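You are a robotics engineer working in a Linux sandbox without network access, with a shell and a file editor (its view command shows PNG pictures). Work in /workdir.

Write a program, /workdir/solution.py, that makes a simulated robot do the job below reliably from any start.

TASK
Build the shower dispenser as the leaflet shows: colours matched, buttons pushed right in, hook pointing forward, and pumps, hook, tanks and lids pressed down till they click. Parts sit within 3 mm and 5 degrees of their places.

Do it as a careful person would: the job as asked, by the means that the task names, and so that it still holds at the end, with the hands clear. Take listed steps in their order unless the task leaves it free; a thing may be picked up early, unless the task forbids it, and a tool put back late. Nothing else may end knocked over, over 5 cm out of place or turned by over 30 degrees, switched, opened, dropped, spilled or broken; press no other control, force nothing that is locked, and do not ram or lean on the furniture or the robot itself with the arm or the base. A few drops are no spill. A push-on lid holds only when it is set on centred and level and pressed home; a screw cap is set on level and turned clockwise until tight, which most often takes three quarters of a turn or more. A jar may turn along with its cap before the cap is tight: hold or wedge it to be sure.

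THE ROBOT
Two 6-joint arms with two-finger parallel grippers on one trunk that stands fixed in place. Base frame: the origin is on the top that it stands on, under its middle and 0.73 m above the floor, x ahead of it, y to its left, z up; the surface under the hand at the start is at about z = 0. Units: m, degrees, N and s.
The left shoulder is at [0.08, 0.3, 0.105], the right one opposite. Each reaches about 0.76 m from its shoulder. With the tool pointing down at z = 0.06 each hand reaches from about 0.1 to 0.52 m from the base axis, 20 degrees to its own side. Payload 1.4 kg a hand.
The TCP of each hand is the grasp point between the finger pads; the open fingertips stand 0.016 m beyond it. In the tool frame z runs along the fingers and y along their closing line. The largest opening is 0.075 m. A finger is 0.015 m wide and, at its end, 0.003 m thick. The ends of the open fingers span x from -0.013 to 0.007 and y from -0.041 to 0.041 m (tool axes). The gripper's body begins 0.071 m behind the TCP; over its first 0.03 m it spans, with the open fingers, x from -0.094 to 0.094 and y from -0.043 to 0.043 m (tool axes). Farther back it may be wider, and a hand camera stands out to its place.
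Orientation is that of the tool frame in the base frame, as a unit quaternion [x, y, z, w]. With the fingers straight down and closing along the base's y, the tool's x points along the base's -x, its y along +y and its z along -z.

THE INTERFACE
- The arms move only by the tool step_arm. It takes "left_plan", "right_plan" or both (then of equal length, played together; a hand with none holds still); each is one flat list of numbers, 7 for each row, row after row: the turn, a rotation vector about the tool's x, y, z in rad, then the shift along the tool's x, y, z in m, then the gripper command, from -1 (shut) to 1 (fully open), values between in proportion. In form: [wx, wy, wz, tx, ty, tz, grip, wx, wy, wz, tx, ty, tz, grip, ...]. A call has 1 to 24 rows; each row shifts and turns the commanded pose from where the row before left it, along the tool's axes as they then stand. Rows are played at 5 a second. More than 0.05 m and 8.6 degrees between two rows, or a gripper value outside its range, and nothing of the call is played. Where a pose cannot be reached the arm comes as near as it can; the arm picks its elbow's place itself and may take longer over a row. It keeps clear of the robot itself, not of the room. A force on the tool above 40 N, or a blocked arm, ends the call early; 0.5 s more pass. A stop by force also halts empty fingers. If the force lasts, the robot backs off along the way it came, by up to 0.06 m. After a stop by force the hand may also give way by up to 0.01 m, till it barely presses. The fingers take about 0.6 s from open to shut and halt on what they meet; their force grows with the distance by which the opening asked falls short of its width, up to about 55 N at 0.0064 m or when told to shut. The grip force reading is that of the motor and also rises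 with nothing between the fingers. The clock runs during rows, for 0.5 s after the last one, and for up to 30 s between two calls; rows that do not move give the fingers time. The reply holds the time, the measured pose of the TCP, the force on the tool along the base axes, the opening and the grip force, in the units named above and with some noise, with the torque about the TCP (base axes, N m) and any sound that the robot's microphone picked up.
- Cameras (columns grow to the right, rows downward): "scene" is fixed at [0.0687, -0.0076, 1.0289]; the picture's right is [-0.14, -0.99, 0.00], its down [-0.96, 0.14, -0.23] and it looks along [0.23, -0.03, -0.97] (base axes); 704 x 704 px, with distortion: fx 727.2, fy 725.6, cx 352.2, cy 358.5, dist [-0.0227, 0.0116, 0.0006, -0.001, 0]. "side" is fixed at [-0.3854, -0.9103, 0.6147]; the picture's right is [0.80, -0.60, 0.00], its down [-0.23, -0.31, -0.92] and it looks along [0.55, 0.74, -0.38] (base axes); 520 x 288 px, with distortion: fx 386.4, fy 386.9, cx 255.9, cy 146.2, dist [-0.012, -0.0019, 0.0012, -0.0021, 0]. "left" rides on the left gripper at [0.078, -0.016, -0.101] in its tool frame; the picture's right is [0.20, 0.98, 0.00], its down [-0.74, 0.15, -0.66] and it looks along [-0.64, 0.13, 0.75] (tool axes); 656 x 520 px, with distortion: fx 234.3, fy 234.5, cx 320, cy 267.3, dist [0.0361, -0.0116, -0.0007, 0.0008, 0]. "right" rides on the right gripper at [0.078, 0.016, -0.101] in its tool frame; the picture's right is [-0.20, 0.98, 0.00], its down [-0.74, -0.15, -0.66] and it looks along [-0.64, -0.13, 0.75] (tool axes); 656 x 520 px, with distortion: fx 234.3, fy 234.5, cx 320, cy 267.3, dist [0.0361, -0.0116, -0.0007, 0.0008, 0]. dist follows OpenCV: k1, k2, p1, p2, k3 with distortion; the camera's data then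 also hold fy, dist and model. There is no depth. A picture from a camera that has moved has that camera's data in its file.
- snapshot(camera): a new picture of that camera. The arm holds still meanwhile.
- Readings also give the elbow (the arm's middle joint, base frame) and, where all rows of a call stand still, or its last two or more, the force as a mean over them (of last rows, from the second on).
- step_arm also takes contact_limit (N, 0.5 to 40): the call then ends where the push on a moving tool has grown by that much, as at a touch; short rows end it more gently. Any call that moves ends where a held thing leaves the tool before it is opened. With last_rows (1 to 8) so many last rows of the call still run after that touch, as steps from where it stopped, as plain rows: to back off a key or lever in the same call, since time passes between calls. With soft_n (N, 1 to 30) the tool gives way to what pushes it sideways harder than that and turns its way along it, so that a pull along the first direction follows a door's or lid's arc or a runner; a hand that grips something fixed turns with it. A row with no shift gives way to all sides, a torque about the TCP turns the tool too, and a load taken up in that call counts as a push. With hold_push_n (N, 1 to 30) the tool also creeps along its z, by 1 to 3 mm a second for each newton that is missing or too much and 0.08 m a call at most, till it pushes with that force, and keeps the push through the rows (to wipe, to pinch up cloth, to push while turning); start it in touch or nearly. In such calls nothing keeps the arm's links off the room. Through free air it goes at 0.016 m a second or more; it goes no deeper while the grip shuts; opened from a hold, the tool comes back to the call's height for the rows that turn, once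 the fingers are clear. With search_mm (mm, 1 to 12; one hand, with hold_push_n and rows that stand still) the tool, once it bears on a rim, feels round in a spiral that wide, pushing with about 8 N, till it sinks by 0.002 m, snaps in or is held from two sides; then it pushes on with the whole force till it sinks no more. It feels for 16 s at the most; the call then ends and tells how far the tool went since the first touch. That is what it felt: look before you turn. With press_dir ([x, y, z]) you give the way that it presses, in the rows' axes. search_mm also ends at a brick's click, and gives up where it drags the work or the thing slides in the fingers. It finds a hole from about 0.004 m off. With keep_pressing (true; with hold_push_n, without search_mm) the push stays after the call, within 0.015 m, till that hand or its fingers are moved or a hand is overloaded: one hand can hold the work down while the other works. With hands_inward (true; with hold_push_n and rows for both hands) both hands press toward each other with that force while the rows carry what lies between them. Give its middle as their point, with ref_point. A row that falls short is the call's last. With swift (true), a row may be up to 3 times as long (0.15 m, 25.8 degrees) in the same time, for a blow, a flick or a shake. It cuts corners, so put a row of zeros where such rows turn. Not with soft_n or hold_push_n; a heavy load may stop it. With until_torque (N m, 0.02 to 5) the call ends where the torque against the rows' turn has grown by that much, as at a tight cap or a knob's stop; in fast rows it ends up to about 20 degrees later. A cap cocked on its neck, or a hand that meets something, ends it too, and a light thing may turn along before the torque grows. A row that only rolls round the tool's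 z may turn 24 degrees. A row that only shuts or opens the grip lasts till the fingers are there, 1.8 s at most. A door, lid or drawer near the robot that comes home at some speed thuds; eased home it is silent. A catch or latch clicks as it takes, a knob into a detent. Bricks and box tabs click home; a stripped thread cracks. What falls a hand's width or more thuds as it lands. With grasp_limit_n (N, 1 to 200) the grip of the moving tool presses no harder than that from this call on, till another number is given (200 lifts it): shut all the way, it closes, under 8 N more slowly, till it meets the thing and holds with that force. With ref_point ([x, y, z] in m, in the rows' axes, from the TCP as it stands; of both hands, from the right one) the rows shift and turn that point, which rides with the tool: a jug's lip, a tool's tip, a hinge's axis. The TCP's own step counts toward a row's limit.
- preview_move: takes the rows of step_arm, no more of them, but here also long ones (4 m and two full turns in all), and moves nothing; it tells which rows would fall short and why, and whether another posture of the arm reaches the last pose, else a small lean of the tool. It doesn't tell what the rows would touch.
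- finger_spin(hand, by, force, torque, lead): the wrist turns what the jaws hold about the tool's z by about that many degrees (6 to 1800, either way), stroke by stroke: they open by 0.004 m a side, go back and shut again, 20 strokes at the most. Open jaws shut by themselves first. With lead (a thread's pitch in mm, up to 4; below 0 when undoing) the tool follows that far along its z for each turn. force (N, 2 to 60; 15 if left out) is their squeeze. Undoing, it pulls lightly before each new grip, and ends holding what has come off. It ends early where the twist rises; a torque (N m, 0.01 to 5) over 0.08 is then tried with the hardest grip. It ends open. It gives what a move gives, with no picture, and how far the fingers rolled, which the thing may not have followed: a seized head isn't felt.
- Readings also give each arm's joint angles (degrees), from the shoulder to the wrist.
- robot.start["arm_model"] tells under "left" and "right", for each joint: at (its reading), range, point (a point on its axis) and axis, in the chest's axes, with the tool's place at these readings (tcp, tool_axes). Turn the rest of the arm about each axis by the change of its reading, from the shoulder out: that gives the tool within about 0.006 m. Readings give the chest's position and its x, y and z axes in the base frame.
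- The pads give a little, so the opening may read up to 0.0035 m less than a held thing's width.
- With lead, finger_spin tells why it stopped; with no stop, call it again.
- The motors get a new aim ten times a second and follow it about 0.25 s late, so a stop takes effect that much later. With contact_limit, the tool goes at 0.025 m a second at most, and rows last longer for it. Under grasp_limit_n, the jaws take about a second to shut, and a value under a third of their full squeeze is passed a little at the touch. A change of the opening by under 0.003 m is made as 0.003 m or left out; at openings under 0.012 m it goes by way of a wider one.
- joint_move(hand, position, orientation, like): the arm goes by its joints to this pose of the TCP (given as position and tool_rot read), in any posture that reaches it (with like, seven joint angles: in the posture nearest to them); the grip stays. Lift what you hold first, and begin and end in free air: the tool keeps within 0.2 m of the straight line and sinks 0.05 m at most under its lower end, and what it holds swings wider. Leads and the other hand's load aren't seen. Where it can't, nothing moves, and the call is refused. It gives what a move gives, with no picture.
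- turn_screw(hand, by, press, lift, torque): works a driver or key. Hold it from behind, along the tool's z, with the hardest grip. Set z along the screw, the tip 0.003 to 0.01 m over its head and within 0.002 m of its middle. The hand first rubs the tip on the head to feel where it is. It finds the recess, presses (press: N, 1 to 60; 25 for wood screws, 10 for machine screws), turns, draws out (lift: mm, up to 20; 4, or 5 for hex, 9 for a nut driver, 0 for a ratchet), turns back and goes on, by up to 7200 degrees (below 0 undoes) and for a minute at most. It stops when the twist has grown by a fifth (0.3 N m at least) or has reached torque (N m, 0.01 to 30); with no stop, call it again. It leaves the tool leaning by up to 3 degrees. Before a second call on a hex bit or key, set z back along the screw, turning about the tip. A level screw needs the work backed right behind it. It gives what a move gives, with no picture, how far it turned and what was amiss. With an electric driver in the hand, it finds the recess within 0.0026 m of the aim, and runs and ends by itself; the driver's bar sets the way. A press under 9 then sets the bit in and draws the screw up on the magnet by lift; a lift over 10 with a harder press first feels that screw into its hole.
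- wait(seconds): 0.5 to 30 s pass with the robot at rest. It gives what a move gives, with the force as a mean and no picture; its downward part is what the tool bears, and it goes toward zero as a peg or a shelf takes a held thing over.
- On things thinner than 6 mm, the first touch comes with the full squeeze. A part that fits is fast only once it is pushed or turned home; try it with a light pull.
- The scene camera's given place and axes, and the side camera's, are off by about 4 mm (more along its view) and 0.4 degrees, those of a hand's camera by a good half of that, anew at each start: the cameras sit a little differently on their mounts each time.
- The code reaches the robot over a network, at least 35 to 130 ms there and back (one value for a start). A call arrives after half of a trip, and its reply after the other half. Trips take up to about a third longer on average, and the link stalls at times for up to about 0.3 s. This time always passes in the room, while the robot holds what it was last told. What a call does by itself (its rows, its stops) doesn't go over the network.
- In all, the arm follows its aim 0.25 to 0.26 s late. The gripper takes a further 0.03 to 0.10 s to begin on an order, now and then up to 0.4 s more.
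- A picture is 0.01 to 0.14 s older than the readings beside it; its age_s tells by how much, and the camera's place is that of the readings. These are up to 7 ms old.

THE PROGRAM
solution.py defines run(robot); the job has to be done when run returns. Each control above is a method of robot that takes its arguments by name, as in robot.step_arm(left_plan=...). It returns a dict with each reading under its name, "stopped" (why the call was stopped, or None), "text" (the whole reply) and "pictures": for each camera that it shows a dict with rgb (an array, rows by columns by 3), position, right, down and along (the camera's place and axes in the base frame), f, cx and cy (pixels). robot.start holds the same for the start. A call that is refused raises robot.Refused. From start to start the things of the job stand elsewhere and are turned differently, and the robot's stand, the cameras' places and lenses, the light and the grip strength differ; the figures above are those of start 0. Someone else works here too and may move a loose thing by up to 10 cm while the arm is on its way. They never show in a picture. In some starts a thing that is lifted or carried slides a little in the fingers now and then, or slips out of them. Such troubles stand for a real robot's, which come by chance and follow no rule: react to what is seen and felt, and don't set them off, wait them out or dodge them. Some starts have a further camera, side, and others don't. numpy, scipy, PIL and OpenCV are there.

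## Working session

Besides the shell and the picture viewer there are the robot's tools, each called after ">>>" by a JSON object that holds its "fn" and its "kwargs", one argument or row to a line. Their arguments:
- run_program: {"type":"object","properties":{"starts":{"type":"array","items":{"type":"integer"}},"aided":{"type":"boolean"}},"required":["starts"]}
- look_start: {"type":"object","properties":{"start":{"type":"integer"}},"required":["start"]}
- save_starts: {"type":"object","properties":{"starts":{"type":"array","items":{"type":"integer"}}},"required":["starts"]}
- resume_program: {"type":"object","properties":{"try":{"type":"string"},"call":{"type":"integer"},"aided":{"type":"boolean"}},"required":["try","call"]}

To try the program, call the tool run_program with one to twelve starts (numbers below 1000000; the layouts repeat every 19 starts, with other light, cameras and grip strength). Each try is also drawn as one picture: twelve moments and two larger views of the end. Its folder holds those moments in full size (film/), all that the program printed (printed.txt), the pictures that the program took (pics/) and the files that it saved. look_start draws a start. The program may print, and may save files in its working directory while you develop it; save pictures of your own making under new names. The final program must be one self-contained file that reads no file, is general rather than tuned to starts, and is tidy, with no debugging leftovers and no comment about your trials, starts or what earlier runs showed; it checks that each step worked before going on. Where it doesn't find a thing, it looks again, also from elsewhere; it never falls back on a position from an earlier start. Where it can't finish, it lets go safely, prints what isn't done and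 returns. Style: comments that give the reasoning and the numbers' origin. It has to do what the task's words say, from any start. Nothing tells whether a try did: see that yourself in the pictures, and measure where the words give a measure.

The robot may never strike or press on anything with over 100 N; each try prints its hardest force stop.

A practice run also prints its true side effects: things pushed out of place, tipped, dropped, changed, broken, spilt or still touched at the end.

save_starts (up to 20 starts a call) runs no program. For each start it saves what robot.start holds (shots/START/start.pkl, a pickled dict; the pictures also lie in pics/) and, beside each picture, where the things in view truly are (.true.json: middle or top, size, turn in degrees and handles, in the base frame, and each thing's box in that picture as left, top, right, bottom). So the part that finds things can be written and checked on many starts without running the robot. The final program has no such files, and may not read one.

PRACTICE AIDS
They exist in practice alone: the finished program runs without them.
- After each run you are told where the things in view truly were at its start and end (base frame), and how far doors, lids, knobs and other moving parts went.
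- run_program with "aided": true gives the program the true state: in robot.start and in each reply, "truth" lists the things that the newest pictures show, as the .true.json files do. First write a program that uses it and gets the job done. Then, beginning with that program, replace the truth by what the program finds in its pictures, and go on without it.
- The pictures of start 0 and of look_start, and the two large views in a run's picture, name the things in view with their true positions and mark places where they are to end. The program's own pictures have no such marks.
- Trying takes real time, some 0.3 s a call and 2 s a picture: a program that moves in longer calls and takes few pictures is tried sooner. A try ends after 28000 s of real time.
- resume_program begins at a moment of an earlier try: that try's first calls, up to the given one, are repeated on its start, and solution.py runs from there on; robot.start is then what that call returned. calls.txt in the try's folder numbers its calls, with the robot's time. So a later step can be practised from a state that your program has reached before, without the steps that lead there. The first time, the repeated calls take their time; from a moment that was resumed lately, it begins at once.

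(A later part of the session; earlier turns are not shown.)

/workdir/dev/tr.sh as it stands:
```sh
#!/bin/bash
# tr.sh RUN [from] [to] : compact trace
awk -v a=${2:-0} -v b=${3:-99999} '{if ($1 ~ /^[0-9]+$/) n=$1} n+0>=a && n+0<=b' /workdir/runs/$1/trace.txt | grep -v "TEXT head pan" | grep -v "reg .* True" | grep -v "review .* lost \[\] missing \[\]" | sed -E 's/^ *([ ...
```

```bash
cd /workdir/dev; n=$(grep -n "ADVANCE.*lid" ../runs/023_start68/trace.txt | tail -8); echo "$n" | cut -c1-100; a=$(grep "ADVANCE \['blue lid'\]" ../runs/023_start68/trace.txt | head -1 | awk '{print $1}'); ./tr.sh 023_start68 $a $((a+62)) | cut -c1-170
```

```text
718: 627 1462.5 ADVANCE ['blue lid', 'green lid']
731: 640 1484.1 ADVANCE ['blue lid', 'green lid']
745: 654 1506.7 ADVANCE ['blue lid', 'green lid']
758: 666 1526.6 ADVANCE ['blue lid', 'green lid']
771: 678 1545.5 ADVANCE ['blue lid', 'green lid']
785: 691 1567.2 ADVANCE ['blue lid', 'green lid']
790: 694 1574.6 ADVANCE ['green lid']
822: 719 1628.8 ADVANCE ['green lid']
64 pick pump [184 253 12] up[-1 -0 0] cost 3.1 left lean 10 w24 true [184 252 12] tilt 90 yaw 19.0, est-true [0.2 0.9 -0.3]
65 settle x1 1.0 [0.02 0.17 -0.14 -0.43 -0.97 -3.21]
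66 glide [-0.32 -1.06 0.74] F [-0.4 -0.1 1.8]
67 fingers 0.0 -> 22.9 57.8
68 glide [1.15 -0.75 -6.54] F [-0.5 -0.2 -2.4]
69 hand 0.77/39 [-0.01 0.16 -0.01 -0.07 -0.20 -0.77] gap 22.9
69 true [186 251 89] tilt 90 yaw 65.0, est-true [-0.1 0.4 -0.2]
69 place stage [-100 0 24] up[-1 0 0] lean 11
72 hand 0.82/38 [0.03 0.53 0.04 0.11 0.09 -0.05] gap 22.9
72 true [-97 3 66] tilt 90 yaw -66.0, est-true [0.9 0.8 0.9]
73 glide [0.88 0.67 0.53] F [0.1 0.9 2.3]
74 glide [0.78 0.2 2.43] F [1 -0.5 3.8]
75 fingers 31.0 -> 31.0 0.2
76 glide [0.35 -1.79 -1.59] F [0.3 0.8 -1.8]
76 pick pump [-100 0 24] up[-1 0 0] cost 1.7 right lean 50 w24 true [-99 -1 24] tilt 90 yaw -30.0, est-true [-1 1 -0.2]
82 pick pump [-98 0 24] up[-1 0 -0] cost 1.1 right lean 50 w24 true [-99 -1 24] tilt 90 yaw -30.0, est-true [1.5 1.2 0.3]
84 settle x2 0.1 [-0.05 0.06 0.13 0.53 0.11 0.46]
85 glide [-0.09 -0.2 0.12] F [-0.6 -0.9 2.7]
86 fingers 0.0 -> 22.9 57.7
87 glide [-0.67 -0.68 -4.04] F [1.4 0 -3.9]
88 hand 0.83/65 [-0.07 -0.22 -0.07 -0.12 0.12 -2.65] gap 22.9
88 true [-99 -2 66] tilt 90 yaw -30.0, est-true [-0.1 0.1 0.9]
88 place SEAT10 [8 77 75] up[0 0 1] lean 40
91 hand 0.83/66 [0.08 0.37 0.06 0.64 0.12 -0.61] gap 22.8
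91 true [7 77 110] tilt 1 yaw 173.0, est-true [1 0.2 1.3]
92 settle x1 0.5 [-0.09 -0.15 -0.29 0.88 0.22 -1.47]
93 hand 0.81/67 [0.09 0.03 0.07 0.30 0.04 -0.44] gap 22.8
93 true [7 77 89] tilt 0 yaw 173.0, est-true [0.7 -0.2 1.5]
93 gate [-0.10 0.10 0.18 0.18 -0.18 2.52]
94 glide [0.51 0.52 9.7] F [-2 0.5 4.5]
95 bear 4 [-3.63 -0.44 -0.62] F [-1.6 -7 2.6] lag 2.3
97 hand 0.79/65 [0.11 0.32 0.08 0.21 -0.02 -0.09] gap 22.8
97 true [6 76 73] tilt 1 yaw 173.0, est-true [1.1 0.3 2.2]
97 sink True [-0.39 -0.7 0.21]
98 fingers 31.0 -> 30.7 0.1
99 glide [1.99 -1.63 -3.14] F [0.7 -0.7 -1.7]
99 ADVANCE ['pump', 'pump', 'pump']
99 push pump left cost 0.7 lean 10
105 measure 4.1 0.72/62 [-0.96 -0.45 0.06 -0.39 0.87 4.14] true [7 77 56] tilt 0 yaw 173.0, est-true [0.1 0.9 3.1]
106 settle x1 0.2 [0.13 0.14 0.16 -0.37 0.05 -0.63]
107 glide [-0.05 -0.79 2] F [0.4 1.1 2.3]
108 bear 10 [-0.69 -0.48 -0.29] F [-0.9 0.7 7.8] lag 2.0
109 bear 18 [-0.93 -0.46 -1.08] F [0.8 -0.9 18.5] lag 3.8
110 bear 25 [-2.45 -0.62 -3.85] F [0.2 -0.4 23.2] lag 4.7
111 TEXT heard: snap
111 bear 31 [-3.25 0.57 -6.14] F [0.2 -0.9 30.3] lag 5.8
113 glide [0.62 -0.6 -0.49] F [-1.8 0.7 -3]
113 HOME pump true [7 77 55] tilt 0 yaw 173.0, est-true [0.5 0 -0]
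113 ADVANCE ['pump', 'pump']
116 pick pump [211 -272 12] up[-1 -0 0] cost 3.8 right lean 10 w24 true [210 -273 12] tilt 90 yaw 54.0, est-true [0.7 0.9 -0.2]
116 pick pump [64 -52 24] up[-1 -0 -0] cost 4.9 right lean 15 w24 true [64 -52 24] tilt 90 yaw -76.0, est-true [0.3 0.4 -0.2]
116 pick pump [211 -272 12] up[-1 -0 0] cost 3.8 right lean 10 w24 true [210 -273 12] tilt 90 yaw 54.0, est-true [0.7 0.9 -0.2]
119 pick pump [184 -363 12] up[-1 -0 0] cost 2.2 right lean 40 w24 true [185 -362 12] tilt 90 yaw -12.0, est-true [-0.6 -0.7 -0.2]
122 pick pump [185 -364 12] up[-1 -0 0] cost 1.6 right lean 40 w24 true [185 -362 12] tilt 90 yaw -12.0, est-true [-0.5 -2 -0.3]
124 settle x2 1.3 [0.06 -0.12 0.18 1.24 0.90 -0.02]
125 glide [-0.01 -0.11 2.65] F [0.3 -0.1 1.4]
126 fingers 0.0 -> 22.3 58.0
127 glide [0.16 -0.84 -2.04] F [-0.1 0.4 -2.2]
128 hand 0.78/68 [0.00 0.79 0.06 0.09 0.32 0.81] gap 22.3
128 true [185 -363 52] tilt 90 yaw -13.0, est-true [-0.3 -1.2 0]
128 place SEAT10 [8 -51 75] up[0 0 1] lean 49
131 hand 0.76/64 [-0.08 -0.20 -0.12 -0.40 -0.06 0.47] gap 22.3
131 true [8 -55 102] tilt 1 yaw 132.0, est-true [0.1 0.4 2.1]
135 settle x4 1.0 [0.36 -0.18 0.20 0.48 -0.56 0.56]
136 hand 0.74/64 [-0.00 -0.09 -0.01 -0.09 -0.04 0.12] gap 22.3
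136 true [8 -52 87] tilt 0 yaw 133.0, est-true [0.5 0.9 1.1]
136 gate [0.27 0.16 0.18 1.03 -0.12 0.12]
137 glide [0.9 -0.84 9.31] F [-2.5 -2.1 6]
138 bear 4 [-2.24 -1.36 4.63] F [0.4 -2.1 1.8] lag 3.2
139 bear 7 [-4.12 -0.57 -6.08] F [0.3 1.4 5.4] lag 4.2
141 hand 0.67/58 [-0.00 0.79 -0.01 0.19 -0.01 0.06] gap 22.5
141 true [7 -52 69] tilt 1 yaw 132.0, est-true [0.2 0.5 2.1]
141 sink True [-0.26 -0.53 -3.92]
142 fingers 31.0 -> 31.5 0.0
143 glide [1.6 -0.48 -1.77] F [-0.7 0.7 -1.9]
143 ADVANCE ['pump', 'pump']
143 push pump right cost 1.8 lean 15
145 measure 3.0 0.59/61 [0.85 0.32 -0.01 0.21 -0.89 3.05] true [7 -51 56] tilt 0 yaw 131.0, est-true [0.7 -0.9 2]
146 settle x1 0.8 [0.10 -0.10 -0.19 -0.36 -0.56 0.25]
147 glide [0.64 0.18 1.28] F [0.1 1.6 2.4]
148 bear 10 [-1.3 -0.9 -0.8] F [0.1 0.1 7.6] lag 2.4
149 TEXT heard: snap
149 bear 18 [-1.74 -1.67 -1.96] F [0.8 1.7 18.9] lag 4.5
151 glide [0.9 -0.05 0.73] F [-0.7 -1.2 -2.6]
151 HOME pump true [7 -51 55] tilt 0 yaw 131.0, est-true [0.5 -0 -0]
151 ADVANCE ['pump']
154 pick pump [64 -52 24] up[-1 -0 -0] cost 4.9 right lean 15 w24 true [64 -52 24] tilt 90 yaw -76.0, est-true [0.3 0.4 -0.2]
154 pick pump [64 -52 24] up[-1 -0 -0] cost 4.9 right lean 15 w24 true [64 -52 24] tilt 90 yaw -76.0, est-true [0.3 0.4 -0.2]
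157 pick pump [64 -52 24] up[-1 -0 -0] cost 4.3 right lean 15 w24 true [64 -52 24] tilt 90 yaw -76.0, est-true [0.3 0.4 -0.2]
159 settle x2 0.2 [-0.06 0.04 -0.03 -0.05 0.50 -1.07]
160 glide [0.31 0.64 0.35] F [-0.2 -0.5 2.3]
161 fingers 0.0 -> 22.8 57.8
162 glide [0.06 0.56 -0.68] F [-7.4 -6.6 -4.9]
163 hand 0.82/67 [-0.01 -0.11 0.15 -0.14 0.04 -1.45] gap 22.8
163 true [63 -51 128] tilt 90 yaw -76.0, est-true [1 -0.2 0.2]
163 place stage [-100 0 24] up[-1 0 0] lean 0
165 hand 0.92/63 [-0.01 -0.04 0.13 0.16 -0.00 -0.29] gap 22.8
165 true [-101 -2 65] tilt 89 yaw -32.0, est-true [1.4 0 0.3]
166 glide [-0.18 -1.02 0.82] F [0.6 0.2 1.6]
167 glide [0.61 0.29 2.06] F [2 6.5 4.9]
168 fingers 31.0 -> 30.7 0.0
169 glide [0.86 -1.73 -3.17] F [-0.2 -1.3 -2.1]
169 pick pump [-100 0 24] up[-1 0 0] cost 1.7 right lean 50 w24 true [-100 0 24] tilt 90 yaw -30.0, est-true [0 0 -0.2]
171 pick pump [-99 2 24] up[-1 0 -0] cost 1.1 right lean 50 w24 true [-100 0 24] tilt 90 yaw -30.0, est-true [1.3 1.5 0.3]
173 settle x2 1.3 [-0.03 0.23 -0.33 0.07 0.88 1.37]
174 glide [-1.37 0.34 0.13] F [-0.9 -0.5 2.4]
175 fingers 0.0 -> 22.8 57.9
176 glide [-0.82 -0.82 -0.94] F [0 -0.8 -5.3]
177 hand 0.80/66 [-0.03 0.29 -0.03 1.07 0.14 -2.17] gap 22.6
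177 true [-101 -2 68] tilt 90 yaw -31.0, est-true [0.4 0.8 0.7]
177 place SEAT10 [7 13 75] up[0 0 1] lean 40
180 hand 0.79/66 [0.01 0.33 0.01 0.73 0.06 -0.77] gap 22.6
180 true [6 14 109] tilt 0 yaw 27.0, est-true [1.4 0.5 0.3]
181 settle x1 0.8 [-0.20 0.16 0.17 0.99 -0.78 -0.94]
182 hand 0.78/66 [0.04 -0.03 0.03 0.27 0.05 -0.41] gap 22.6
182 true [7 13 89] tilt 0 yaw 27.0, est-true [1.1 0.5 1.4]
182 gate [0.04 -0.11 -0.35 0.60 0.51 2.36]
183 glide [-0 -0.73 0.92] F [0.6 0.6 1.7]
185 hand 0.74/64 [0.09 0.28 0.07 0.27 0.00 -0.21] gap 22.6
185 true [7 12 74] tilt 0 yaw 27.0, est-true [0.6 0.3 2.1]
185 sink True [0.15 -0.66 1.11]
186 fingers 31.0 -> 30.7 0.1
187 glide [1.02 1.34 2.15] F [-0.8 0.4 -1.5]
187 ADVANCE ['pump']
187 push pump left cost 1.0 lean 15
192 measure 3.1 0.73/60 [-0.79 -0.53 -0.03 -0.56 0.70 3.08] true [6 13 56] tilt 0 yaw 26.0, est-true [0.9 0.7 2.1]
193 settle x1 0.8 [0.25 0.08 0.19 -0.57 -0.50 0.18]
194 glide [0.76 -1.06 1.91] F [0.7 0.8 2.6]
195 bear 10 [-0.49 0.03 -0.36] F [-1 1.1 7.2] lag 2.1
196 bear 18 [-1.1 0.24 -1.84] F [0.7 -0.4 17.5] lag 4.0
197 bear 25 [-2.69 1.84 -5.39] F [-0.3 0.6 23.1] lag 4.9
198 TEXT heard: snap
198 bear 31 [-3.32 2.07 -7.46] F [0.5 0.9 30.3] lag 6.6
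200 glide [0.85 -0.53 1.02] F [-1 1.1 -1.7]
200 HOME pump true [7 13 55] tilt 0 yaw 26.0, est-true [0.5 0 -0]
200 ADVANCE ['blue button', 'pink button', 'green button']
203 pick blue button [-103 -236 23] up[-0 -0 1] cost 4.1 right lean 0 w38 true [-104 -237 23] tilt 0 yaw -57.0, est-true [0.7 0.7 -0]
203 pick pink button [-109 144 23] up[0 -0 1] cost 1.9 right lean 40 w36 true [-111 142 23] tilt 0 yaw 168.0, est-true [1.9 2.5 0.1]
203 pick green button [-121 299 23] up[0.02 0.02 1] cost 5.3 left lean 29 w36 true [-122 298 23] tilt 0 yaw 170.0, est-true [1.1 0.8 -0.3]
203 pick pink button [-109 144 23] up[0 -0 1] cost 1.9 right lean 40 w36 true [-111 142 23] tilt 0 yaw 168.0, est-true [1.9 2.5 0.1]
207 pick pink button [-110 144 23] up[-0 0 1] cost 1.3 right lean 40 w36 true [-111 142 23] tilt 0 yaw 168.0, est-true [1.3 1.8 0]
208 settle x1 0.8 [0.09 -0.23 0.16 -2.74 -0.12 -2.15]
209 glide [0.29 -0.3 -0.01] F [-1 -0.1 2.1]
210 fingers 0.0 -> 35.2 57.9
211 glide [1.25 -0.39 -7.5] F [-0.1 0.7 -2.3]
212 hand 0.81/40 [-0.15 0.77 -0.03 -0.75 0.17 -1.22] gap 35.2
212 true [-110 142 54] tilt 1 yaw 169.0, est-true [1.2 1.3 1.1]
212 place SEAT19 [-41 13 38] up[0 0 1] lean 41
214 hand 0.88/42 [-0.24 0.66 0.01 0.43 0.12 -1.03] gap 35.2
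214 true [-79 13 61] tilt 1 yaw 91.0, est-true [0.7 0.7 0.2]
215 glide [-1.01 -0.14 0.39] F [0.5 -1.5 2]
221 settle x6 0.8 [-0.20 -0.11 -0.07 0.28 0.61 -0.27]
222 hand 0.83/42 [-0.05 0.03 -0.20 -0.03 -0.01 -0.14] gap 35.2
222 true [-62 13 37] tilt 2 yaw 91.0, est-true [-0.3 0.4 1.2]
222 gate [0.08 -0.16 0.22 0.25 0.35 0.63]
223 glide [-0.75 -0.83 -0.38] F [-1 -3.2 -0.1]
225 hand 0.74/27 [-0.00 -0.15 0.05 -0.21 -0.04 0.05] gap 35.2
225 true [-41 12 37] tilt 2 yaw 90.0, est-true [0.1 0.7 0.9]
225 sink True [-0.38 -0.34 0.33]
226 fingers 43.0 -> 43.0 0.1
227 glide [0.7 -1.53 2.95] F [-0.1 -3.3 0]
227 ADVANCE ['blue button', 'pink button', 'green button']
227 push pink button right cost 0.9 lean 50
230 measure 1.6 0.82/44 [0.38 -1.83 -1.51 -1.55 -0.01 -0.66] true [-41 12 37] tilt 0 yaw 90.0, est-true [1.9 1 -0.1]
233 settle x3 0.5 [0.04 0.06 0.15 -0.44 -0.18 0.65]
234 glide [0.5 -0.5 -0.07] F [-2 4.6 -0.4]
235 bear 4 [1.11 -0.13 -0.56] F [-3 -1.5 -0.7] lag 1.6
236 bear 6 [2.45 -0.14 -0.51] F [-5 3.2 0.3] lag 2.5
238 glide [0.88 0.16 2.97] F [1.9 -5.2 -0.3]
238 ADVANCE ['blue button', 'pink button', 'green button']
238 push pink button right cost 0.9 lean 50
240 measure -1.2 0.81/44 [0.23 -2.04 -1.60 1.22 0.03 -0.62] true [-38 12 37] tilt 0 yaw 90.0, est-true [1.7 1 -0]
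240 HOME pink button true [-38 12 37] tilt 0 yaw 90.0, est-true [0.5 1 0.6]
240 ADVANCE ['blue button', 'green button']
244 pick blue button [-103 -236 23] up[-0 -0 1] cost 4.1 right lean 0 w38 true [-104 -237 23] tilt 0 yaw -57.0, est-true [0.7 0.7 -0]
244 pick green button [-121 299 23] up[0.02 0.02 1] cost 5.3 left lean 29 w36 true [-122 298 23] tilt 0 yaw 170.0, est-true [1.1 0.8 -0.3]
244 pick blue button [-103 -236 23] up[-0 -0 1] cost 4.1 right lean 0 w38 true [-104 -237 23] tilt 0 yaw -57.0, est-true [0.7 0.7 -0]
247 pick blue button [-103 -237 23] up[0 -0 1] cost 3.5 right lean 0 w38 true [-104 -237 23] tilt 0 yaw -57.0, est-true [0.9 -0 0]
248 settle x1 0.7 [0.67 0.08 0.07 -0.68 0.44 0.95]
249 glide [-1.08 0.95 -0.82] F [-1 -3.2 1.6]
250 fingers 0.0 -> 37.0 59.0
251 glide [0.06 0.71 0.18] F [1 1.4 -3]
252 hand 0.85/51 [0.01 -1.29 -0.12 0.93 0.03 0.14] gap 37.0
252 true [-104 -236 66] tilt 0 yaw -58.0, est-true [1.4 -0.6 -0.1]
252 place stage [-100 -40 23] up[0 0 1] lean 1
255 hand 0.95/50 [0.17 -0.14 -0.03 0.02 -0.09 -0.10] gap 37.0
255 true [-99 -41 65] tilt 2 yaw 149.0, est-true [-0.2 0.9 -0.3]
256 glide [-1.02 0.43 1.97] F [0.7 -0.9 0.7]
257 glide [-0.95 0.59 1.92] F [1.1 -0.2 2]
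258 fingers 45.0 -> 45.1 0.1
259 glide [-0.31 -0.89 -3.62] F [1 0.6 -2.5]
259 pick blue button [-100 -40 23] up[0 0 1] cost 2.0 right lean 40 w36 true [-100 -40 23] tilt 0 yaw 150.0, est-true [0 -0 -0]
261 pick blue button [-99 -39 23] up[0 -0 1] cost 1.4 right lean 40 w36 true [-100 -40 23] tilt 0 yaw 150.0, est-true [0.6 1.4 -0]
262 settle x1 0.8 [-0.05 0.22 0.14 0.55 -0.77 0.47]
263 glide [0.76 -0.56 0.16] F [-0.1 -0.6 2.9]
264 fingers 0.0 -> 35.2 57.8
265 glide [1.03 -0.19 -1.79] F [0.4 -0.3 -3.2]
266 hand 0.82/42 [-0.12 1.10 0.12 -0.55 0.07 -0.96] gap 35.2
266 true [-98 -40 61] tilt 0 yaw 150.0, est-true [0.9 0.2 0.1]
266 place SEAT19 [-40 77 38] up[0 0 1] lean 41
268 hand 0.87/42 [-0.13 0.26 -0.13 0.31 0.21 -0.38] gap 35.2
268 true [-79 79 63] tilt 1 yaw 91.0, est-true [0 -0 0.5]
269 glide [-1.7 0.98 1.54] F [-0.6 1.5 2.2]
274 settle x5 0.5 [0.11 -0.13 -0.01 -0.24 -0.03 -0.26]
275 hand 0.82/42 [-0.05 0.17 -0.06 0.19 0.01 -0.39] gap 35.2
275 true [-62 77 38] tilt 2 yaw 91.0, est-true [-0.5 -0.1 0.8]
277 settle x2 0.5 [-0.07 0.01 0.07 0.30 0.31 0.27]
278 hand 0.86/42 [-0.06 -0.13 -0.14 0.20 -0.01 -0.26] gap 35.2
278 true [-62 77 36] tilt 2 yaw 91.0, est-true [-0.9 0.1 1]
278 gate [0.01 -0.09 0.11 -0.36 0.10 -0.59]
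279 glide [-2.63 -0.36 0.08] F [-1.8 -5.9 -1.2]
280 bear 4 [2.42 -0.93 0.37] F [-1.5 2.2 0.2] lag 2.6
282 hand 0.77/29 [0.05 -0.04 -0.08 -0.31 0.03 0.25] gap 35.2
282 true [-38 76 37] tilt 2 yaw 90.0, est-true [-0.1 0.3 1.1]
282 sink True [2.45 -0.69 0.47]
283 fingers 43.0 -> 43.2 0.1
284 glide [0.44 -0.15 2.81] F [2.5 -6 -1.3]
284 ADVANCE ['blue button', 'green button']
284 push blue button right cost 1.1 lean 50
287 measure -0.4 0.79/44 [-0.10 -0.28 -2.10 0.41 -0.33 -0.53] true [-38 76 37] tilt 0 yaw 90.0, est-true [0.9 0.7 0.1]
293 settle x6 1.4 [0.21 -0.21 0.23 0.37 -1.52 -0.40]
294 glide [0.08 -0.86 1.65] F [-1.3 1.6 1.1]
295 bear 4 [2.03 -1.31 0.71] F [-1.8 3.2 0.7] lag 1.2
296 bear 6 [2.95 -1.11 0.53] F [-5.7 1.5 0.6] lag 2.1
298 glide [-0.22 -1.25 2.5] F [1.4 -5.9 -0.9]
298 ADVANCE ['blue button', 'green button']
298 push blue button right cost 1.1 lean 50
300 measure -0.6 0.79/44 [0.13 -0.51 -2.43 0.65 -0.25 -0.61] true [-37 76 37] tilt 0 yaw 90.0, est-true [0.1 0.7 -0]
300 HOME blue button true [-37 76 37] tilt 0 yaw 90.0, est-true [-0.5 1 0.6]
300 ADVANCE ['green button']
304 pick green button [-121 299 23] up[0.02 0.02 1] cost 5.3 left lean 29 w36 true [-122 298 23] tilt 0 yaw 170.0, est-true [1.1 0.8 -0.3]
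304 pick green button [-121 299 23] up[0.02 0.02 1] cost 5.3 left lean 29 w36 true [-122 298 23] tilt 0 yaw 170.0, est-true [1.1 0.8 -0.3]
306 pick green button [-121 299 23] up[-0 0 1] cost 4.7 left lean 30 w36 true [-122 298 23] tilt 0 yaw 170.0, est-true [1.3 0.8 -0.2]
308 settle x2 1.1 [0.13 0.11 0.07 1.00 -0.89 -0.64]
309 glide [0.23 -1.23 -0.24] F [0.1 1 1.5]
310 fingers 0.0 -> 34.9 57.5
311 glide [2.6 1.1 -1.07] F [-1.3 0.9 -1.5]
312 hand 0.88/40 [-0.05 0.07 0.11 -1.19 0.05 -0.16] gap 34.9
312 true [-119 301 67] tilt 0 yaw 170.0, est-true [1.7 0.6 -0.8]
312 place SEAT19 [-40 -51 38] up[0 0 1] lean 30
316 hand 0.87/40 [-0.01 0.06 -0.04 -0.02 0.03 0.07] gap 34.9
316 true [-71 -47 64] tilt 1 yaw -90.0, est-true [0.1 0.2 -0.5]
317 glide [2.24 -0.51 1.23] F [1 -0.1 1.5]
319 settle x2 0.5 [-0.08 -0.20 -0.07 -0.29 0.02 0.27]
< truncated lines 253-440 >
....0 -> 61.1 0.1
507 glide [-1.55 -1.93 -1.26] F [-0.7 0 -3.5]
507 ADVANCE ['green tank']
507 push green tank left cost 1.8 lean 20
512 measure 1.6 0.76/43 [0.46 0.29 0.15 0.04 -0.07 1.58] true [8 -52 111] tilt 0 yaw -90.0, est-true [-0.5 0.9 0.1]
514 settle x2 0.6 [0.17 0.16 0.09 -0.62 -0.04 0.30]
515 glide [-1.53 -0.52 -0.64] F [3.1 -3.4 2]
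516 fingers 0.0 -> 53.4 58.0
517 glide [-1.24 -0.13 0.91] F [3.6 -3.4 2.2]
518 bear 10 [-0.95 1.03 -1.47] F [1.7 -2.2 9.9] lag 2.0
519 TEXT heard: snap
519 bear 18 [-1.46 1.91 -3.66] F [-0.2 0.4 15.7] lag 3.8
521 fingers 61.0 -> 61.3 0.2
522 glide [-0.38 -3.46 2.06] F [-2.8 3.2 -2.8]
522 HOME green tank true [7 -51 110] tilt 0 yaw -90.0, est-true [0.5 -0 -0.5]
522 ADVANCE ['blue lid', 'pink lid', 'green lid']
525 pick blue lid [7 319 22] up[-0 -0.01 -1] cost 13.7 left lean 40 w54 true [4 318 21] tilt 0 yaw -90.0, est-true [3.1 1 0.6]
525 pick pink lid [64 -341 21] up[-0.01 -0.01 1] cost 1.6 right lean 40 w54 true [64 -341 21] tilt 0 yaw -6.0, est-true [0.4 0.3 0.3]
525 pick green lid [7 -265 21] up[0 -0 -1] cost 12.6 right lean 50 w54 true [4 -262 21] tilt 0 yaw -90.0, est-true [3 -2.8 0]
525 pick pink lid [64 -341 21] up[-0.01 -0.01 1] cost 1.6 right lean 40 w54 true [64 -341 21] tilt 0 yaw -6.0, est-true [0.4 0.3 0.3]
528 pick pink lid [65 -341 21] up[-0 -0 1] cost 1.0 right lean 40 w54 true [64 -341 21] tilt 0 yaw -6.0, est-true [0.7 0.4 -0.1]
529 settle x1 0.6 [-0.15 -0.06 0.21 0.89 -0.58 -1.28]
530 glide [-0.17 -0.61 1.62] F [-0.8 -0.9 2.1]
531 fingers 0.0 -> 53.1 57.9
532 glide [-1.75 0.01 -0.56] F [-0.4 -0.1 -2.8]
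533 hand 0.91/42 [0.06 -0.30 -0.26 -0.47 0.09 0.72] gap 53.1
533 true [62 -340 56] tilt 1 yaw -6.0, est-true [1.3 -0.2 -0.6]
533 place SEAT4 [7 13 162] up[0 0 1] lean 40
537 hand 0.83/42 [0.00 -0.11 -0.08 0.05 0.00 0.01] gap 53.1
537 true [6 9 183] tilt 1 yaw -91.0, est-true [0.9 0.1 0.7]
539 settle x2 0.3 [-0.21 0.28 -0.15 -0.33 0.13 0.50]
540 hand 0.82/42 [-0.02 -0.12 -0.02 -0.03 -0.00 0.07] gap 53.1
540 true [8 13 168] tilt 1 yaw -90.0, est-true [-0.3 -0.1 0.2]
540 gate [-0.39 -0.24 0.01 0.25 -0.10 -0.84]
541 glide [1.19 -0.38 3.56] F [-1 3.4 3.1]
542 bear 4 [-0.37 -1.59 -1.15] F [0.8 -3 3.4] lag 2.9
544 hand 0.78/42 [-0.02 -0.08 0.01 0.02 0.01 -0.01] gap 53.1
544 true [7 13 163] tilt 0 yaw -90.0, est-true [-0.1 -0.4 0]
544 sink True [-0.56 -0.45 1.02]
545 fingers 61.0 -> 61.1 0.2
546 glide [0.03 -0.63 2.84] F [-0.4 -9.5 -5.5]
546 ADVANCE ['blue lid', 'pink lid', 'green lid']
546 push pink lid left cost 1.3 lean 20
551 measure 1.7 0.93/62 [-0.18 0.48 -0.26 -0.05 -0.07 1.74] true [7 13 161] tilt 0 yaw -90.0, est-true [0.4 -0.1 0.7]
553 settle x2 0.9 [0.03 0.07 -0.09 0.20 -0.84 0.31]
554 glide [-0.32 -0.83 1.92] F [4.3 -2.3 5.3]
555 bear 10 [0.09 0.43 0.34] F [-0.2 0.8 7.2] lag 2.3
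556 TEXT heard: snap
556 bear 18 [-0.35 1.14 -1.74] F [-0.3 -1 16.9] lag 4.0
558 glide [1.62 -3.5 0.39] F [-2.8 2.3 -3.5]
558 HOME pink lid true [7 13 160] tilt 0 yaw -90.0, est-true [0.5 0 -0]
558 ADVANCE ['blue lid', 'green lid']
561 pick blue lid [7 319 22] up[-0 -0.01 -1] cost 14.1 left lean 40 w54 true [4 318 21] tilt 0 yaw -90.0, est-true [3.1 1 0.6]
561 pick green lid [3 -261 22] up[0 0 -1] cost 16.0 right lean 40 w54 true [4 -262 21] tilt 0 yaw -90.0, est-true [-0.5 1.4 0.5]
561 unblock blue lid 14.1
561 pick blue lid [7 319 22] up[-0 -0.01 -1] cost 14.1 left lean 40 w54 true [4 318 21] tilt 0 yaw -90.0, est-true [3.1 1 0.6]
563 pick blue lid [3 323 21] up[0 0 -1] cost 13.6 left lean 40 w54 true [4 318 21] tilt 0 yaw -90.0, est-true [-0.9 5.3 0.2]
565 settle x2 0.9 [-0.16 0.12 0.14 0.51 0.18 -0.72]
566 glide [0.74 -0.84 0.5] F [0.2 0.7 3]
567 fingers 0.0 -> 53.1 57.6
568 glide [1.34 -1.33 -1.18] F [1.2 0.8 -4.3]
569 hand 0.79/27 [-0.07 -6.35 0.26 0.50 0.20 -4.53] gap 53.1
569 true [5 318 62] tilt 0 yaw -90.0, est-true [0.1 1.2 3]
569 place stage [3 321 24] up[-0.11 0.01 -0.99] lean 40
571 hand 0.75/27 [-0.10 0.72 0.03 0.22 0.00 0.11] gap 53.1
571 true [3 316 68] tilt 0 yaw -90.0, est-true [1.1 1.8 2.8]
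572 glide [-1.01 -3.1 -2.28] F [-1.6 1.1 0.9]
573 glide [0.14 -3.28 0.18] F [-1.6 1.4 5.1]
574 fingers 61.0 -> 61.1 0.1
575 glide [1.7 -2.35 -1.11] F [0.1 0.7 -2.7]
575 pick blue lid [3 321 24] up[-0.11 0.01 -0.99] cost 13.8 left lean 46 w54 true [2 316 21] tilt 0 yaw -90.0, est-true [0.9 4.9 3]
577 pick blue lid [0 322 21] up[-0 0 -1] cost 13.7 left lean 40 w54 true [2 316 21] tilt 0 yaw -90.0, est-true [-1.8 6.3 0.1]
580 settle x3 0.7 [0.07 -0.21 -0.22 -0.30 -0.57 -0.93]
581 glide [-0.19 -0.27 -0.24] F [-0.6 0.2 2.1]
582 fingers 0.0 -> 52.9 58.0
583 glide [2.18 0.45 0.02] F [-0.1 0.7 -2.5]
584 hand 0.65/27 [-0.15 -0.69 -0.07 0.88 -0.36 0.71] gap 52.9
584 true [1 316 64] tilt 0 yaw -89.0, est-true [1.2 6.4 -1.5]
584 place stage [90 190 39] up[-1 0 0] lean 50
586 hand 0.64/29 [0.01 -0.33 -0.11 -0.38 -0.20 0.56] gap 52.9
586 true [90 188 106] tilt 90 yaw -171.0, est-true [1.6 -0.2 -5.7]
587 glide [-1.09 -4.49 -1.86] F [-0.6 -0.8 1.5]
588 glide [-0.47 -3.67 5.13] F [-1 -0.4 7.3]
589 fingers 61.0 -> 61.1 0.0
590 glide [0.83 -2.47 -2.8] F [-0.6 0.2 -2.7]
590 pick blue lid [90 190 39] up[-1 0 0] cost 2.9 left lean 30 w54 true [88 186 39] tilt 90 yaw -91.0, est-true [2 4 -0]
593 pick blue lid [89 190 39] up[-1 -0 0] cost 2.2 left lean 30 w54 true [88 186 39] tilt 90 yaw -91.0, est-true [0.7 4.3 0]
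595 settle x2 0.9 [0.13 -0.13 0.11 0.12 0.44 -1.40]
596 glide [-0.09 -1.25 0.37] F [-2.4 1.9 1.2]
597 fingers 0.0 -> 53.1 57.8
598 glide [0.84 -1.44 -1.71] F [0.1 1.4 -2.7]
599 hand 0.84/43 [0.03 0.42 0.07 0.25 -0.01 -0.37] gap 53.1
599 true [90 185 97] tilt 90 yaw -29.0, est-true [-0.1 4.7 -0]
599 place SEAT4 [8 77 162] up[0 0 1] lean 60
602 hand 0.79/44 [0.01 -0.20 -0.24 -0.08 -0.02 0.04] gap 53.1
602 true [5 74 189] tilt 179 yaw 90.0, est-true [1.1 0.8 -4.8]
604 settle x2 1.0 [-0.15 -0.28 0.10 -0.26 0.30 1.35]
605 hand 0.82/44 [-0.01 0.12 0.08 0.11 0.01 -0.10] gap 53.1
605 true [6 75 173] tilt 179 yaw 90.0, est-true [0.3 0.7 -4.9]
606 settle x1 0.4 [0.40 0.07 0.63 0.90 0.38 -0.17]
607 hand 0.86/44 [-0.02 -0.09 0.08 0.05 -0.01 -0.03] gap 53.1
607 true [7 76 174] tilt 179 yaw 90.0, est-true [0.3 0.7 -4]
607 gate [0.01 -0.82 -0.01 -0.23 -0.34 1.04]
608 glide [0.92 -0.23 1.38] F [-0.8 0.1 3.1]
610 hand 0.87/44 [0.05 -0.01 -0.09 0.03 -0.01 -0.05] gap 53.1
610 true [9 75 168] tilt 179 yaw 90.0, est-true [0.1 0.2 -4.4]
610 sink True [1.59 -1.77 1.64]
611 fingers 61.0 -> 61.1 0.1
612 glide [-1.13 -3.14 -2.08] F [0 1.6 -2.6]
612 ADVANCE ['blue lid', 'green lid']
612 push blue lid left cost 1.3 lean 20
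615 measure 4.2 0.88/64 [0.42 -0.61 0.54 0.29 -0.91 4.23] true [9 75 166] tilt 180 yaw 91.0, est-true [-1.2 1.1 -1.8]
617 settle x2 0.8 [-0.17 0.04 0.12 -0.52 -0.43 0.88]
618 glide [0.41 -0.38 6.35] F [2.1 -1.5 6.8]
619 bear 10 [0.38 -0.18 5.39] F [-0.6 1.3 7.2] lag 2.4
620 bear 18 [-0.42 -0.26 4.02] F [-2.1 1.5 15.2] lag 3.7
621 bear 25 [-1.69 0.58 -0.4] F [0.5 -0.4 22] lag 4.8
622 bear 31 [-2.29 0.61 -1.23] F [-0.3 -1.6 31.5] lag 6.6
623 bear 37 [-2.94 0.88 -1.82] F [0.7 -1.7 37.3] lag 7.8
624 TEXT stopped in row 3 (left hand): the force on the tool passed its limit at 40 N (the readings are from after the stop); the commanded pose is now the measured one
627 glide [-0.55 0.69 -0.91] F [-4.4 4.1 -6.5]
627 TROUBLE the left arm was stopped (stopped in row 3 (left hand): the force on the tool passed its limit at 40 N (the readings are from after the stop); the commanded p
627 ADVANCE ['blue lid', 'green lid']
627 push blue lid left cost 1.6 lean 15
629 measure 2.5 0.96/62 [-0.28 0.06 0.41 1.13 -1.97 2.54] true [8 74 166] tilt 180 yaw 91.0, est-true [0.6 1 -3.5]
631 settle x2 1.3 [0.05 -0.17 -0.24 0.88 1.17 0.15]
632 glide [-1.24 0.76 6.27] F [1.8 -2.6 6.8]
633 bear 10 [-1.67 1.25 5.19] F [-2.9 1.2 8.4] lag 2.6
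634 bear 18 [-1.94 1.86 3.94] F [-2.2 0.1 16] lag 3.5
635 bear 25 [-3.65 2.21 -0.27] F [0.7 0.5 23.5] lag 4.6
636 bear 31 [-3.71 2.92 -1.18] F [1.7 -0.1 32.7] lag 6.6
637 TEXT stopped in row 5 (left hand): the force on the tool passed its limit at 40 N (the readings are from after the stop); the commanded pose is now the measured one
640 glide [0.39 0.58 -0.9] F [-1.7 1.5 -3.7]
640 TROUBLE the left arm was stopped (stopped in row 5 (left hand): the force on the tool passed its limit at 40 N (the readings are from after the stop); the commanded p
640 ADVANCE ['blue lid', 'green lid']
640 push blue lid left cost 1.7 lean 15
643 measure 5.3 0.79/63 [0.55 0.11 0.52 0.12 -0.98 5.33] true [9 73 166] tilt 180 yaw 91.0, est-true [-1.4 3 -0.7]
644 settle x1 1.0 [0.33 0.21 0.36 -0.65 -0.73 0.64]
645 glide [-0.12 -0.73 6.77] F [2.3 -0.4 5.5]
646 bear 10 [-0.05 0.11 5.81] F [-1.7 1.3 7.5] lag 2.1
647 bear 18 [-0.97 0.17 4.94] F [-2.1 0.7 14.3] lag 3.4
648 bear 25 [-1.91 0.93 0.13] F [-0.2 0 21.1] lag 4.5
649 bear 31 [-2.35 1.07 -0.72] F [-0.7 -0.4 31.8] lag 6.1
650 bear 37 [-2.5 1.16 -1.11] F [-1.8 1.2 35.3] lag 7.5
651 TEXT stopped in row 3 (left hand): the force on the tool passed its limit at 42 N (the readings are from after the stop); the commanded pose is now the measured one
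654 glide [-0.85 0.52 -0.48] F [-2.9 1.3 -3]
654 TROUBLE the left arm was stopped (stopped in row 3 (left hand): the force on the tool passed its limit at 42 N (the readings are from after the stop); the commanded p
654 ADVANCE ['blue lid', 'green lid']
654 push blue lid left cost 2.3 lean 20
656 measure 4.4 0.85/62 [1.58 0.65 0.35 1.23 -1.87 4.45] true [10 73 166] tilt 180 yaw 91.0, est-true [-1.3 2.1 -1.6]
657 settle x1 0.8 [0.33 0.03 -0.36 0.26 -0.60 0.66]
658 glide [-0.59 -0.39 5.92] F [1.9 -1.8 6.4]
659 bear 10 [-1.02 -0.39 4.83] F [-1 1.8 7.7] lag 2.1
660 bear 18 [-1.14 0.21 4.07] F [0.8 -0.8 17.8] lag 3.6
661 bear 25 [-2.05 1.31 0.15] F [1.2 -1.2 23.9] lag 4.6
662 bear 31 [-2.69 1.34 -1.36] F [1.2 -0.2 31.5] lag 6.3
663 TEXT stopped in row 5 (left hand): the force on the tool passed its limit at 40 N (the readings are from after the stop); the commanded pose is now the measured one
666 glide [0.11 0.36 -1.29] F [-2.9 0.7 -3]
666 TROUBLE the left arm was stopped (stopped in row 5 (left hand): the force on the tool passed its limit at 40 N (the readings are from after the stop); the commanded p
666 ADVANCE ['blue lid', 'green lid']
666 push blue lid left cost 2.8 lean 25
668 measure 7.0 0.64/66 [0.36 0.85 0.28 -0.53 -0.84 6.96] true [10 72 166] tilt 180 yaw 91.0, est-true [-3 4.2 1]
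669 settle x1 0.5 [0.19 0.25 0.07 0.59 0.29 0.47]
670 glide [0.06 0.08 6.07] F [1.6 1 5.2]
671 bear 10 [0.62 1.14 5.02] F [-0.6 0.4 7.3] lag 2.4
672 bear 18 [0.45 2.25 3.63] F [-1.2 0.8 16.5] lag 3.8
673 bear 25 [-0.8 3.5 -0.9] F [0.8 -1.1 22.3] lag 4.8
674 bear 31 [-1.34 3.56 -1.42] F [1.3 -1 32.9] lag 6.6
675 TEXT stopped in row 5 (left hand): the force on the tool passed its limit at 40 N (the readings are from after the stop); the commanded pose is now the measured one
678 glide [-0.33 -0.06 -1.38] F [-3.2 0.7 -3.8]
678 TROUBLE the left arm was stopped (stopped in row 5 (left hand): the force on the tool passed its limit at 40 N (the readings are from after the stop); the commanded p
678 ADVANCE ['blue lid', 'green lid']
678 push blue lid left cost 2.8 lean 25
680 measure 6.2 0.44/65 [-0.49 -0.30 -0.71 0.25 -1.48 6.23] true [10 71 166] tilt 180 yaw 90.0, est-true [-2.2 4.5 0.2]
681 settle x1 1.0 [-0.39 0.04 -0.04 -0.68 -0.57 0.56]
682 glide [-0.12 0.19 6.27] F [1.2 -1.3 5.4]
683 bear 10 [-0.05 0.34 5.25] F [-1 2.3 6.9] lag 2.1
684 bear 18 [-0.92 -0.07 4.46] F [-0.1 0.7 16.7] lag 3.8
685 bear 25 [-1.9 1.13 0.71] F [0.2 -1.8 22] lag 4.7
686 bear 31 [-2.02 1.12 -0.91] F [-0.2 -0.9 31.1] lag 6.1
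687 bear 37 [-2.94 0.72 -1.61] F [0.2 -0.5 37] lag 7.5
688 TEXT stopped in row 3 (left hand): the force on the tool passed its limit at 40 N (the readings are from after the stop); the commanded pose is now the measured one
691 glide [-0.41 0.26 -1.78] F [-0.7 2.4 -3]
691 TROUBLE the left arm was stopped (stopped in row 3 (left hand): the force on the tool passed its limit at 40 N (the readings are from after the stop); the commanded p
691 ADVANCE ['blue lid', 'green lid']
691 push blue lid left cost 3.1 lean 10
694 measure -5.9 0.52/27 [-0.42 -0.66 -0.54 0.54 -0.14 -5.89] true [12 71 166] tilt 180 yaw 90.0, est-true [-4 5.9 -11.9]
694 HOME blue lid true [12 71 166] tilt 180 yaw 90.0, est-true [-4.5 6 -6]
694 ADVANCE ['green lid']
697 pick green lid [3 -261 22] up[0 0 -1] cost 16.1 right lean 50 w54 true [4 -262 21] tilt 0 yaw -90.0, est-true [-0.5 1.4 0.5]
697 unblock green lid 16.1
697 pick green lid [3 -261 22] up[0 0 -1] cost 16.1 right lean 50 w54 true [4 -262 21] tilt 0 yaw -90.0, est-true [-0.5 1.4 0.5]
700 pick green lid [5 -262 21] up[0 0 1] cost 1.9 right lean 40 w54 true [4 -262 21] tilt 0 yaw -90.0, est-true [0.6 0.2 -0.2]
702 settle x2 0.7 [0.12 0.17 -0.39 -0.73 0.35 0.13]
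703 glide [-1.19 0.78 -0.08] F [-0.1 0.7 2.5]
704 fingers 0.0 -> 52.9 58.1
705 glide [-4.39 1.09 -0.86] F [-0.9 -0.4 -3.6]
706 hand 0.68/48 [0.08 -4.33 0.01 1.65 -0.04 0.71] gap 52.9
706 true [-1 -262 56] tilt 1 yaw -90.0, est-true [1 -0.2 -1.4]
706 place SEAT4 [8 -51 162] up[0 0 1] lean 36
708 hand 0.73/48 [-0.00 -0.15 0.06 -0.56 -0.06 0.68] gap 52.9
708 true [1 -54 187] tilt 5 yaw -90.0, est-true [0.4 1.2 -1.5]
712 settle x4 0.2 [-0.29 -0.00 0.02 0.82 -0.23 0.90]
713 hand 0.71/48 [0.07 0.49 0.02 -0.24 -0.02 0.12] gap 52.9
713 true [7 -52 169] tilt 5 yaw -90.0, est-true [0.4 1 -1.4]
713 gate [-0.55 0.17 0.16 -0.10 -0.01 -1.36]
714 glide [-0.8 0.93 2.37] F [1.5 2.5 2.6]
715 bear 4 [-1.17 -0.01 -0.53] F [0.3 1 2.3] lag 2.2
717 hand 0.77/48 [-0.03 -0.13 0.22 0.17 0.09 -0.24] gap 52.9
717 true [7 -52 164] tilt 4 yaw -90.0, est-true [-0.2 0.9 -1.9]
717 sink True [-0.71 -0.15 0.1]
718 fingers 61.0 -> 61.1 0.0
719 glide [-4.44 -2.26 -1.78] F [-2.4 -3.7 -3.2]
719 ADVANCE ['green lid']
719 push green lid right cost 2.4 lean 25
721 measure 1.1 0.95/33 [0.24 0.30 0.08 -0.13 0.18 1.08] true [7 -52 161] tilt 0 yaw -90.0, est-true [0.4 1.2 0.1]
723 settle x2 0.9 [-0.19 0.06 0.37 0.34 0.46 -1.50]
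724 glide [0.22 0.58 1.78] F [4.6 3.6 2.9]
725 bear 10 [0.98 -0.59 -0.37] F [-2.3 -2.4 5.1] lag 2.7
726 TEXT heard: snap
726 bear 18 [1.84 -1.7 -2.59] F [2.5 3.1 19.2] lag 4.7
728 glide [-4.66 -2.51 -0.97] F [-2 -2.5 -2.8]
728 HOME green lid true [7 -51 160] tilt 0 yaw -90.0, est-true [0.5 -0 -0]
728 look_at [-60 13 50]
733 fingers 75.0 -> 74.8 0.1
734 measure 0.9 0.90/37 [-0.11 -1.36 0.57 -0.94 -0.05 0.36] true [-38 76 37] tilt 0 yaw 90.0, est-true [-0.4 0.9 1]
734 HOME blue button true [-38 76 37] tilt 0 yaw 90.0, est-true [0.5 1 0.6]
734 measure 0.4 0.89/48 [-0.05 -1.12 0.10 -0.38 0.32 0.02] true [-38 13 37] tilt 0 yaw 90.0, est-true [0.1 0.3 0.6]
734 HOME pink button true [-38 13 37] tilt 0 yaw 90.0, est-true [0.5 0 0.6]
734 measure 0.2 0.83/50 [-0.24 -0.57 0.40 -0.18 0.75 -0.39] true [-38 -51 37] tilt 0 yaw -90.0, est-true [0.3 0.7 0.2]
734 HOME green button true [-38 -51 37] tilt 0 yaw -90.0, est-true [0.5 0 0.6]
734 DONE
737 END real 2736 cpu 115
```

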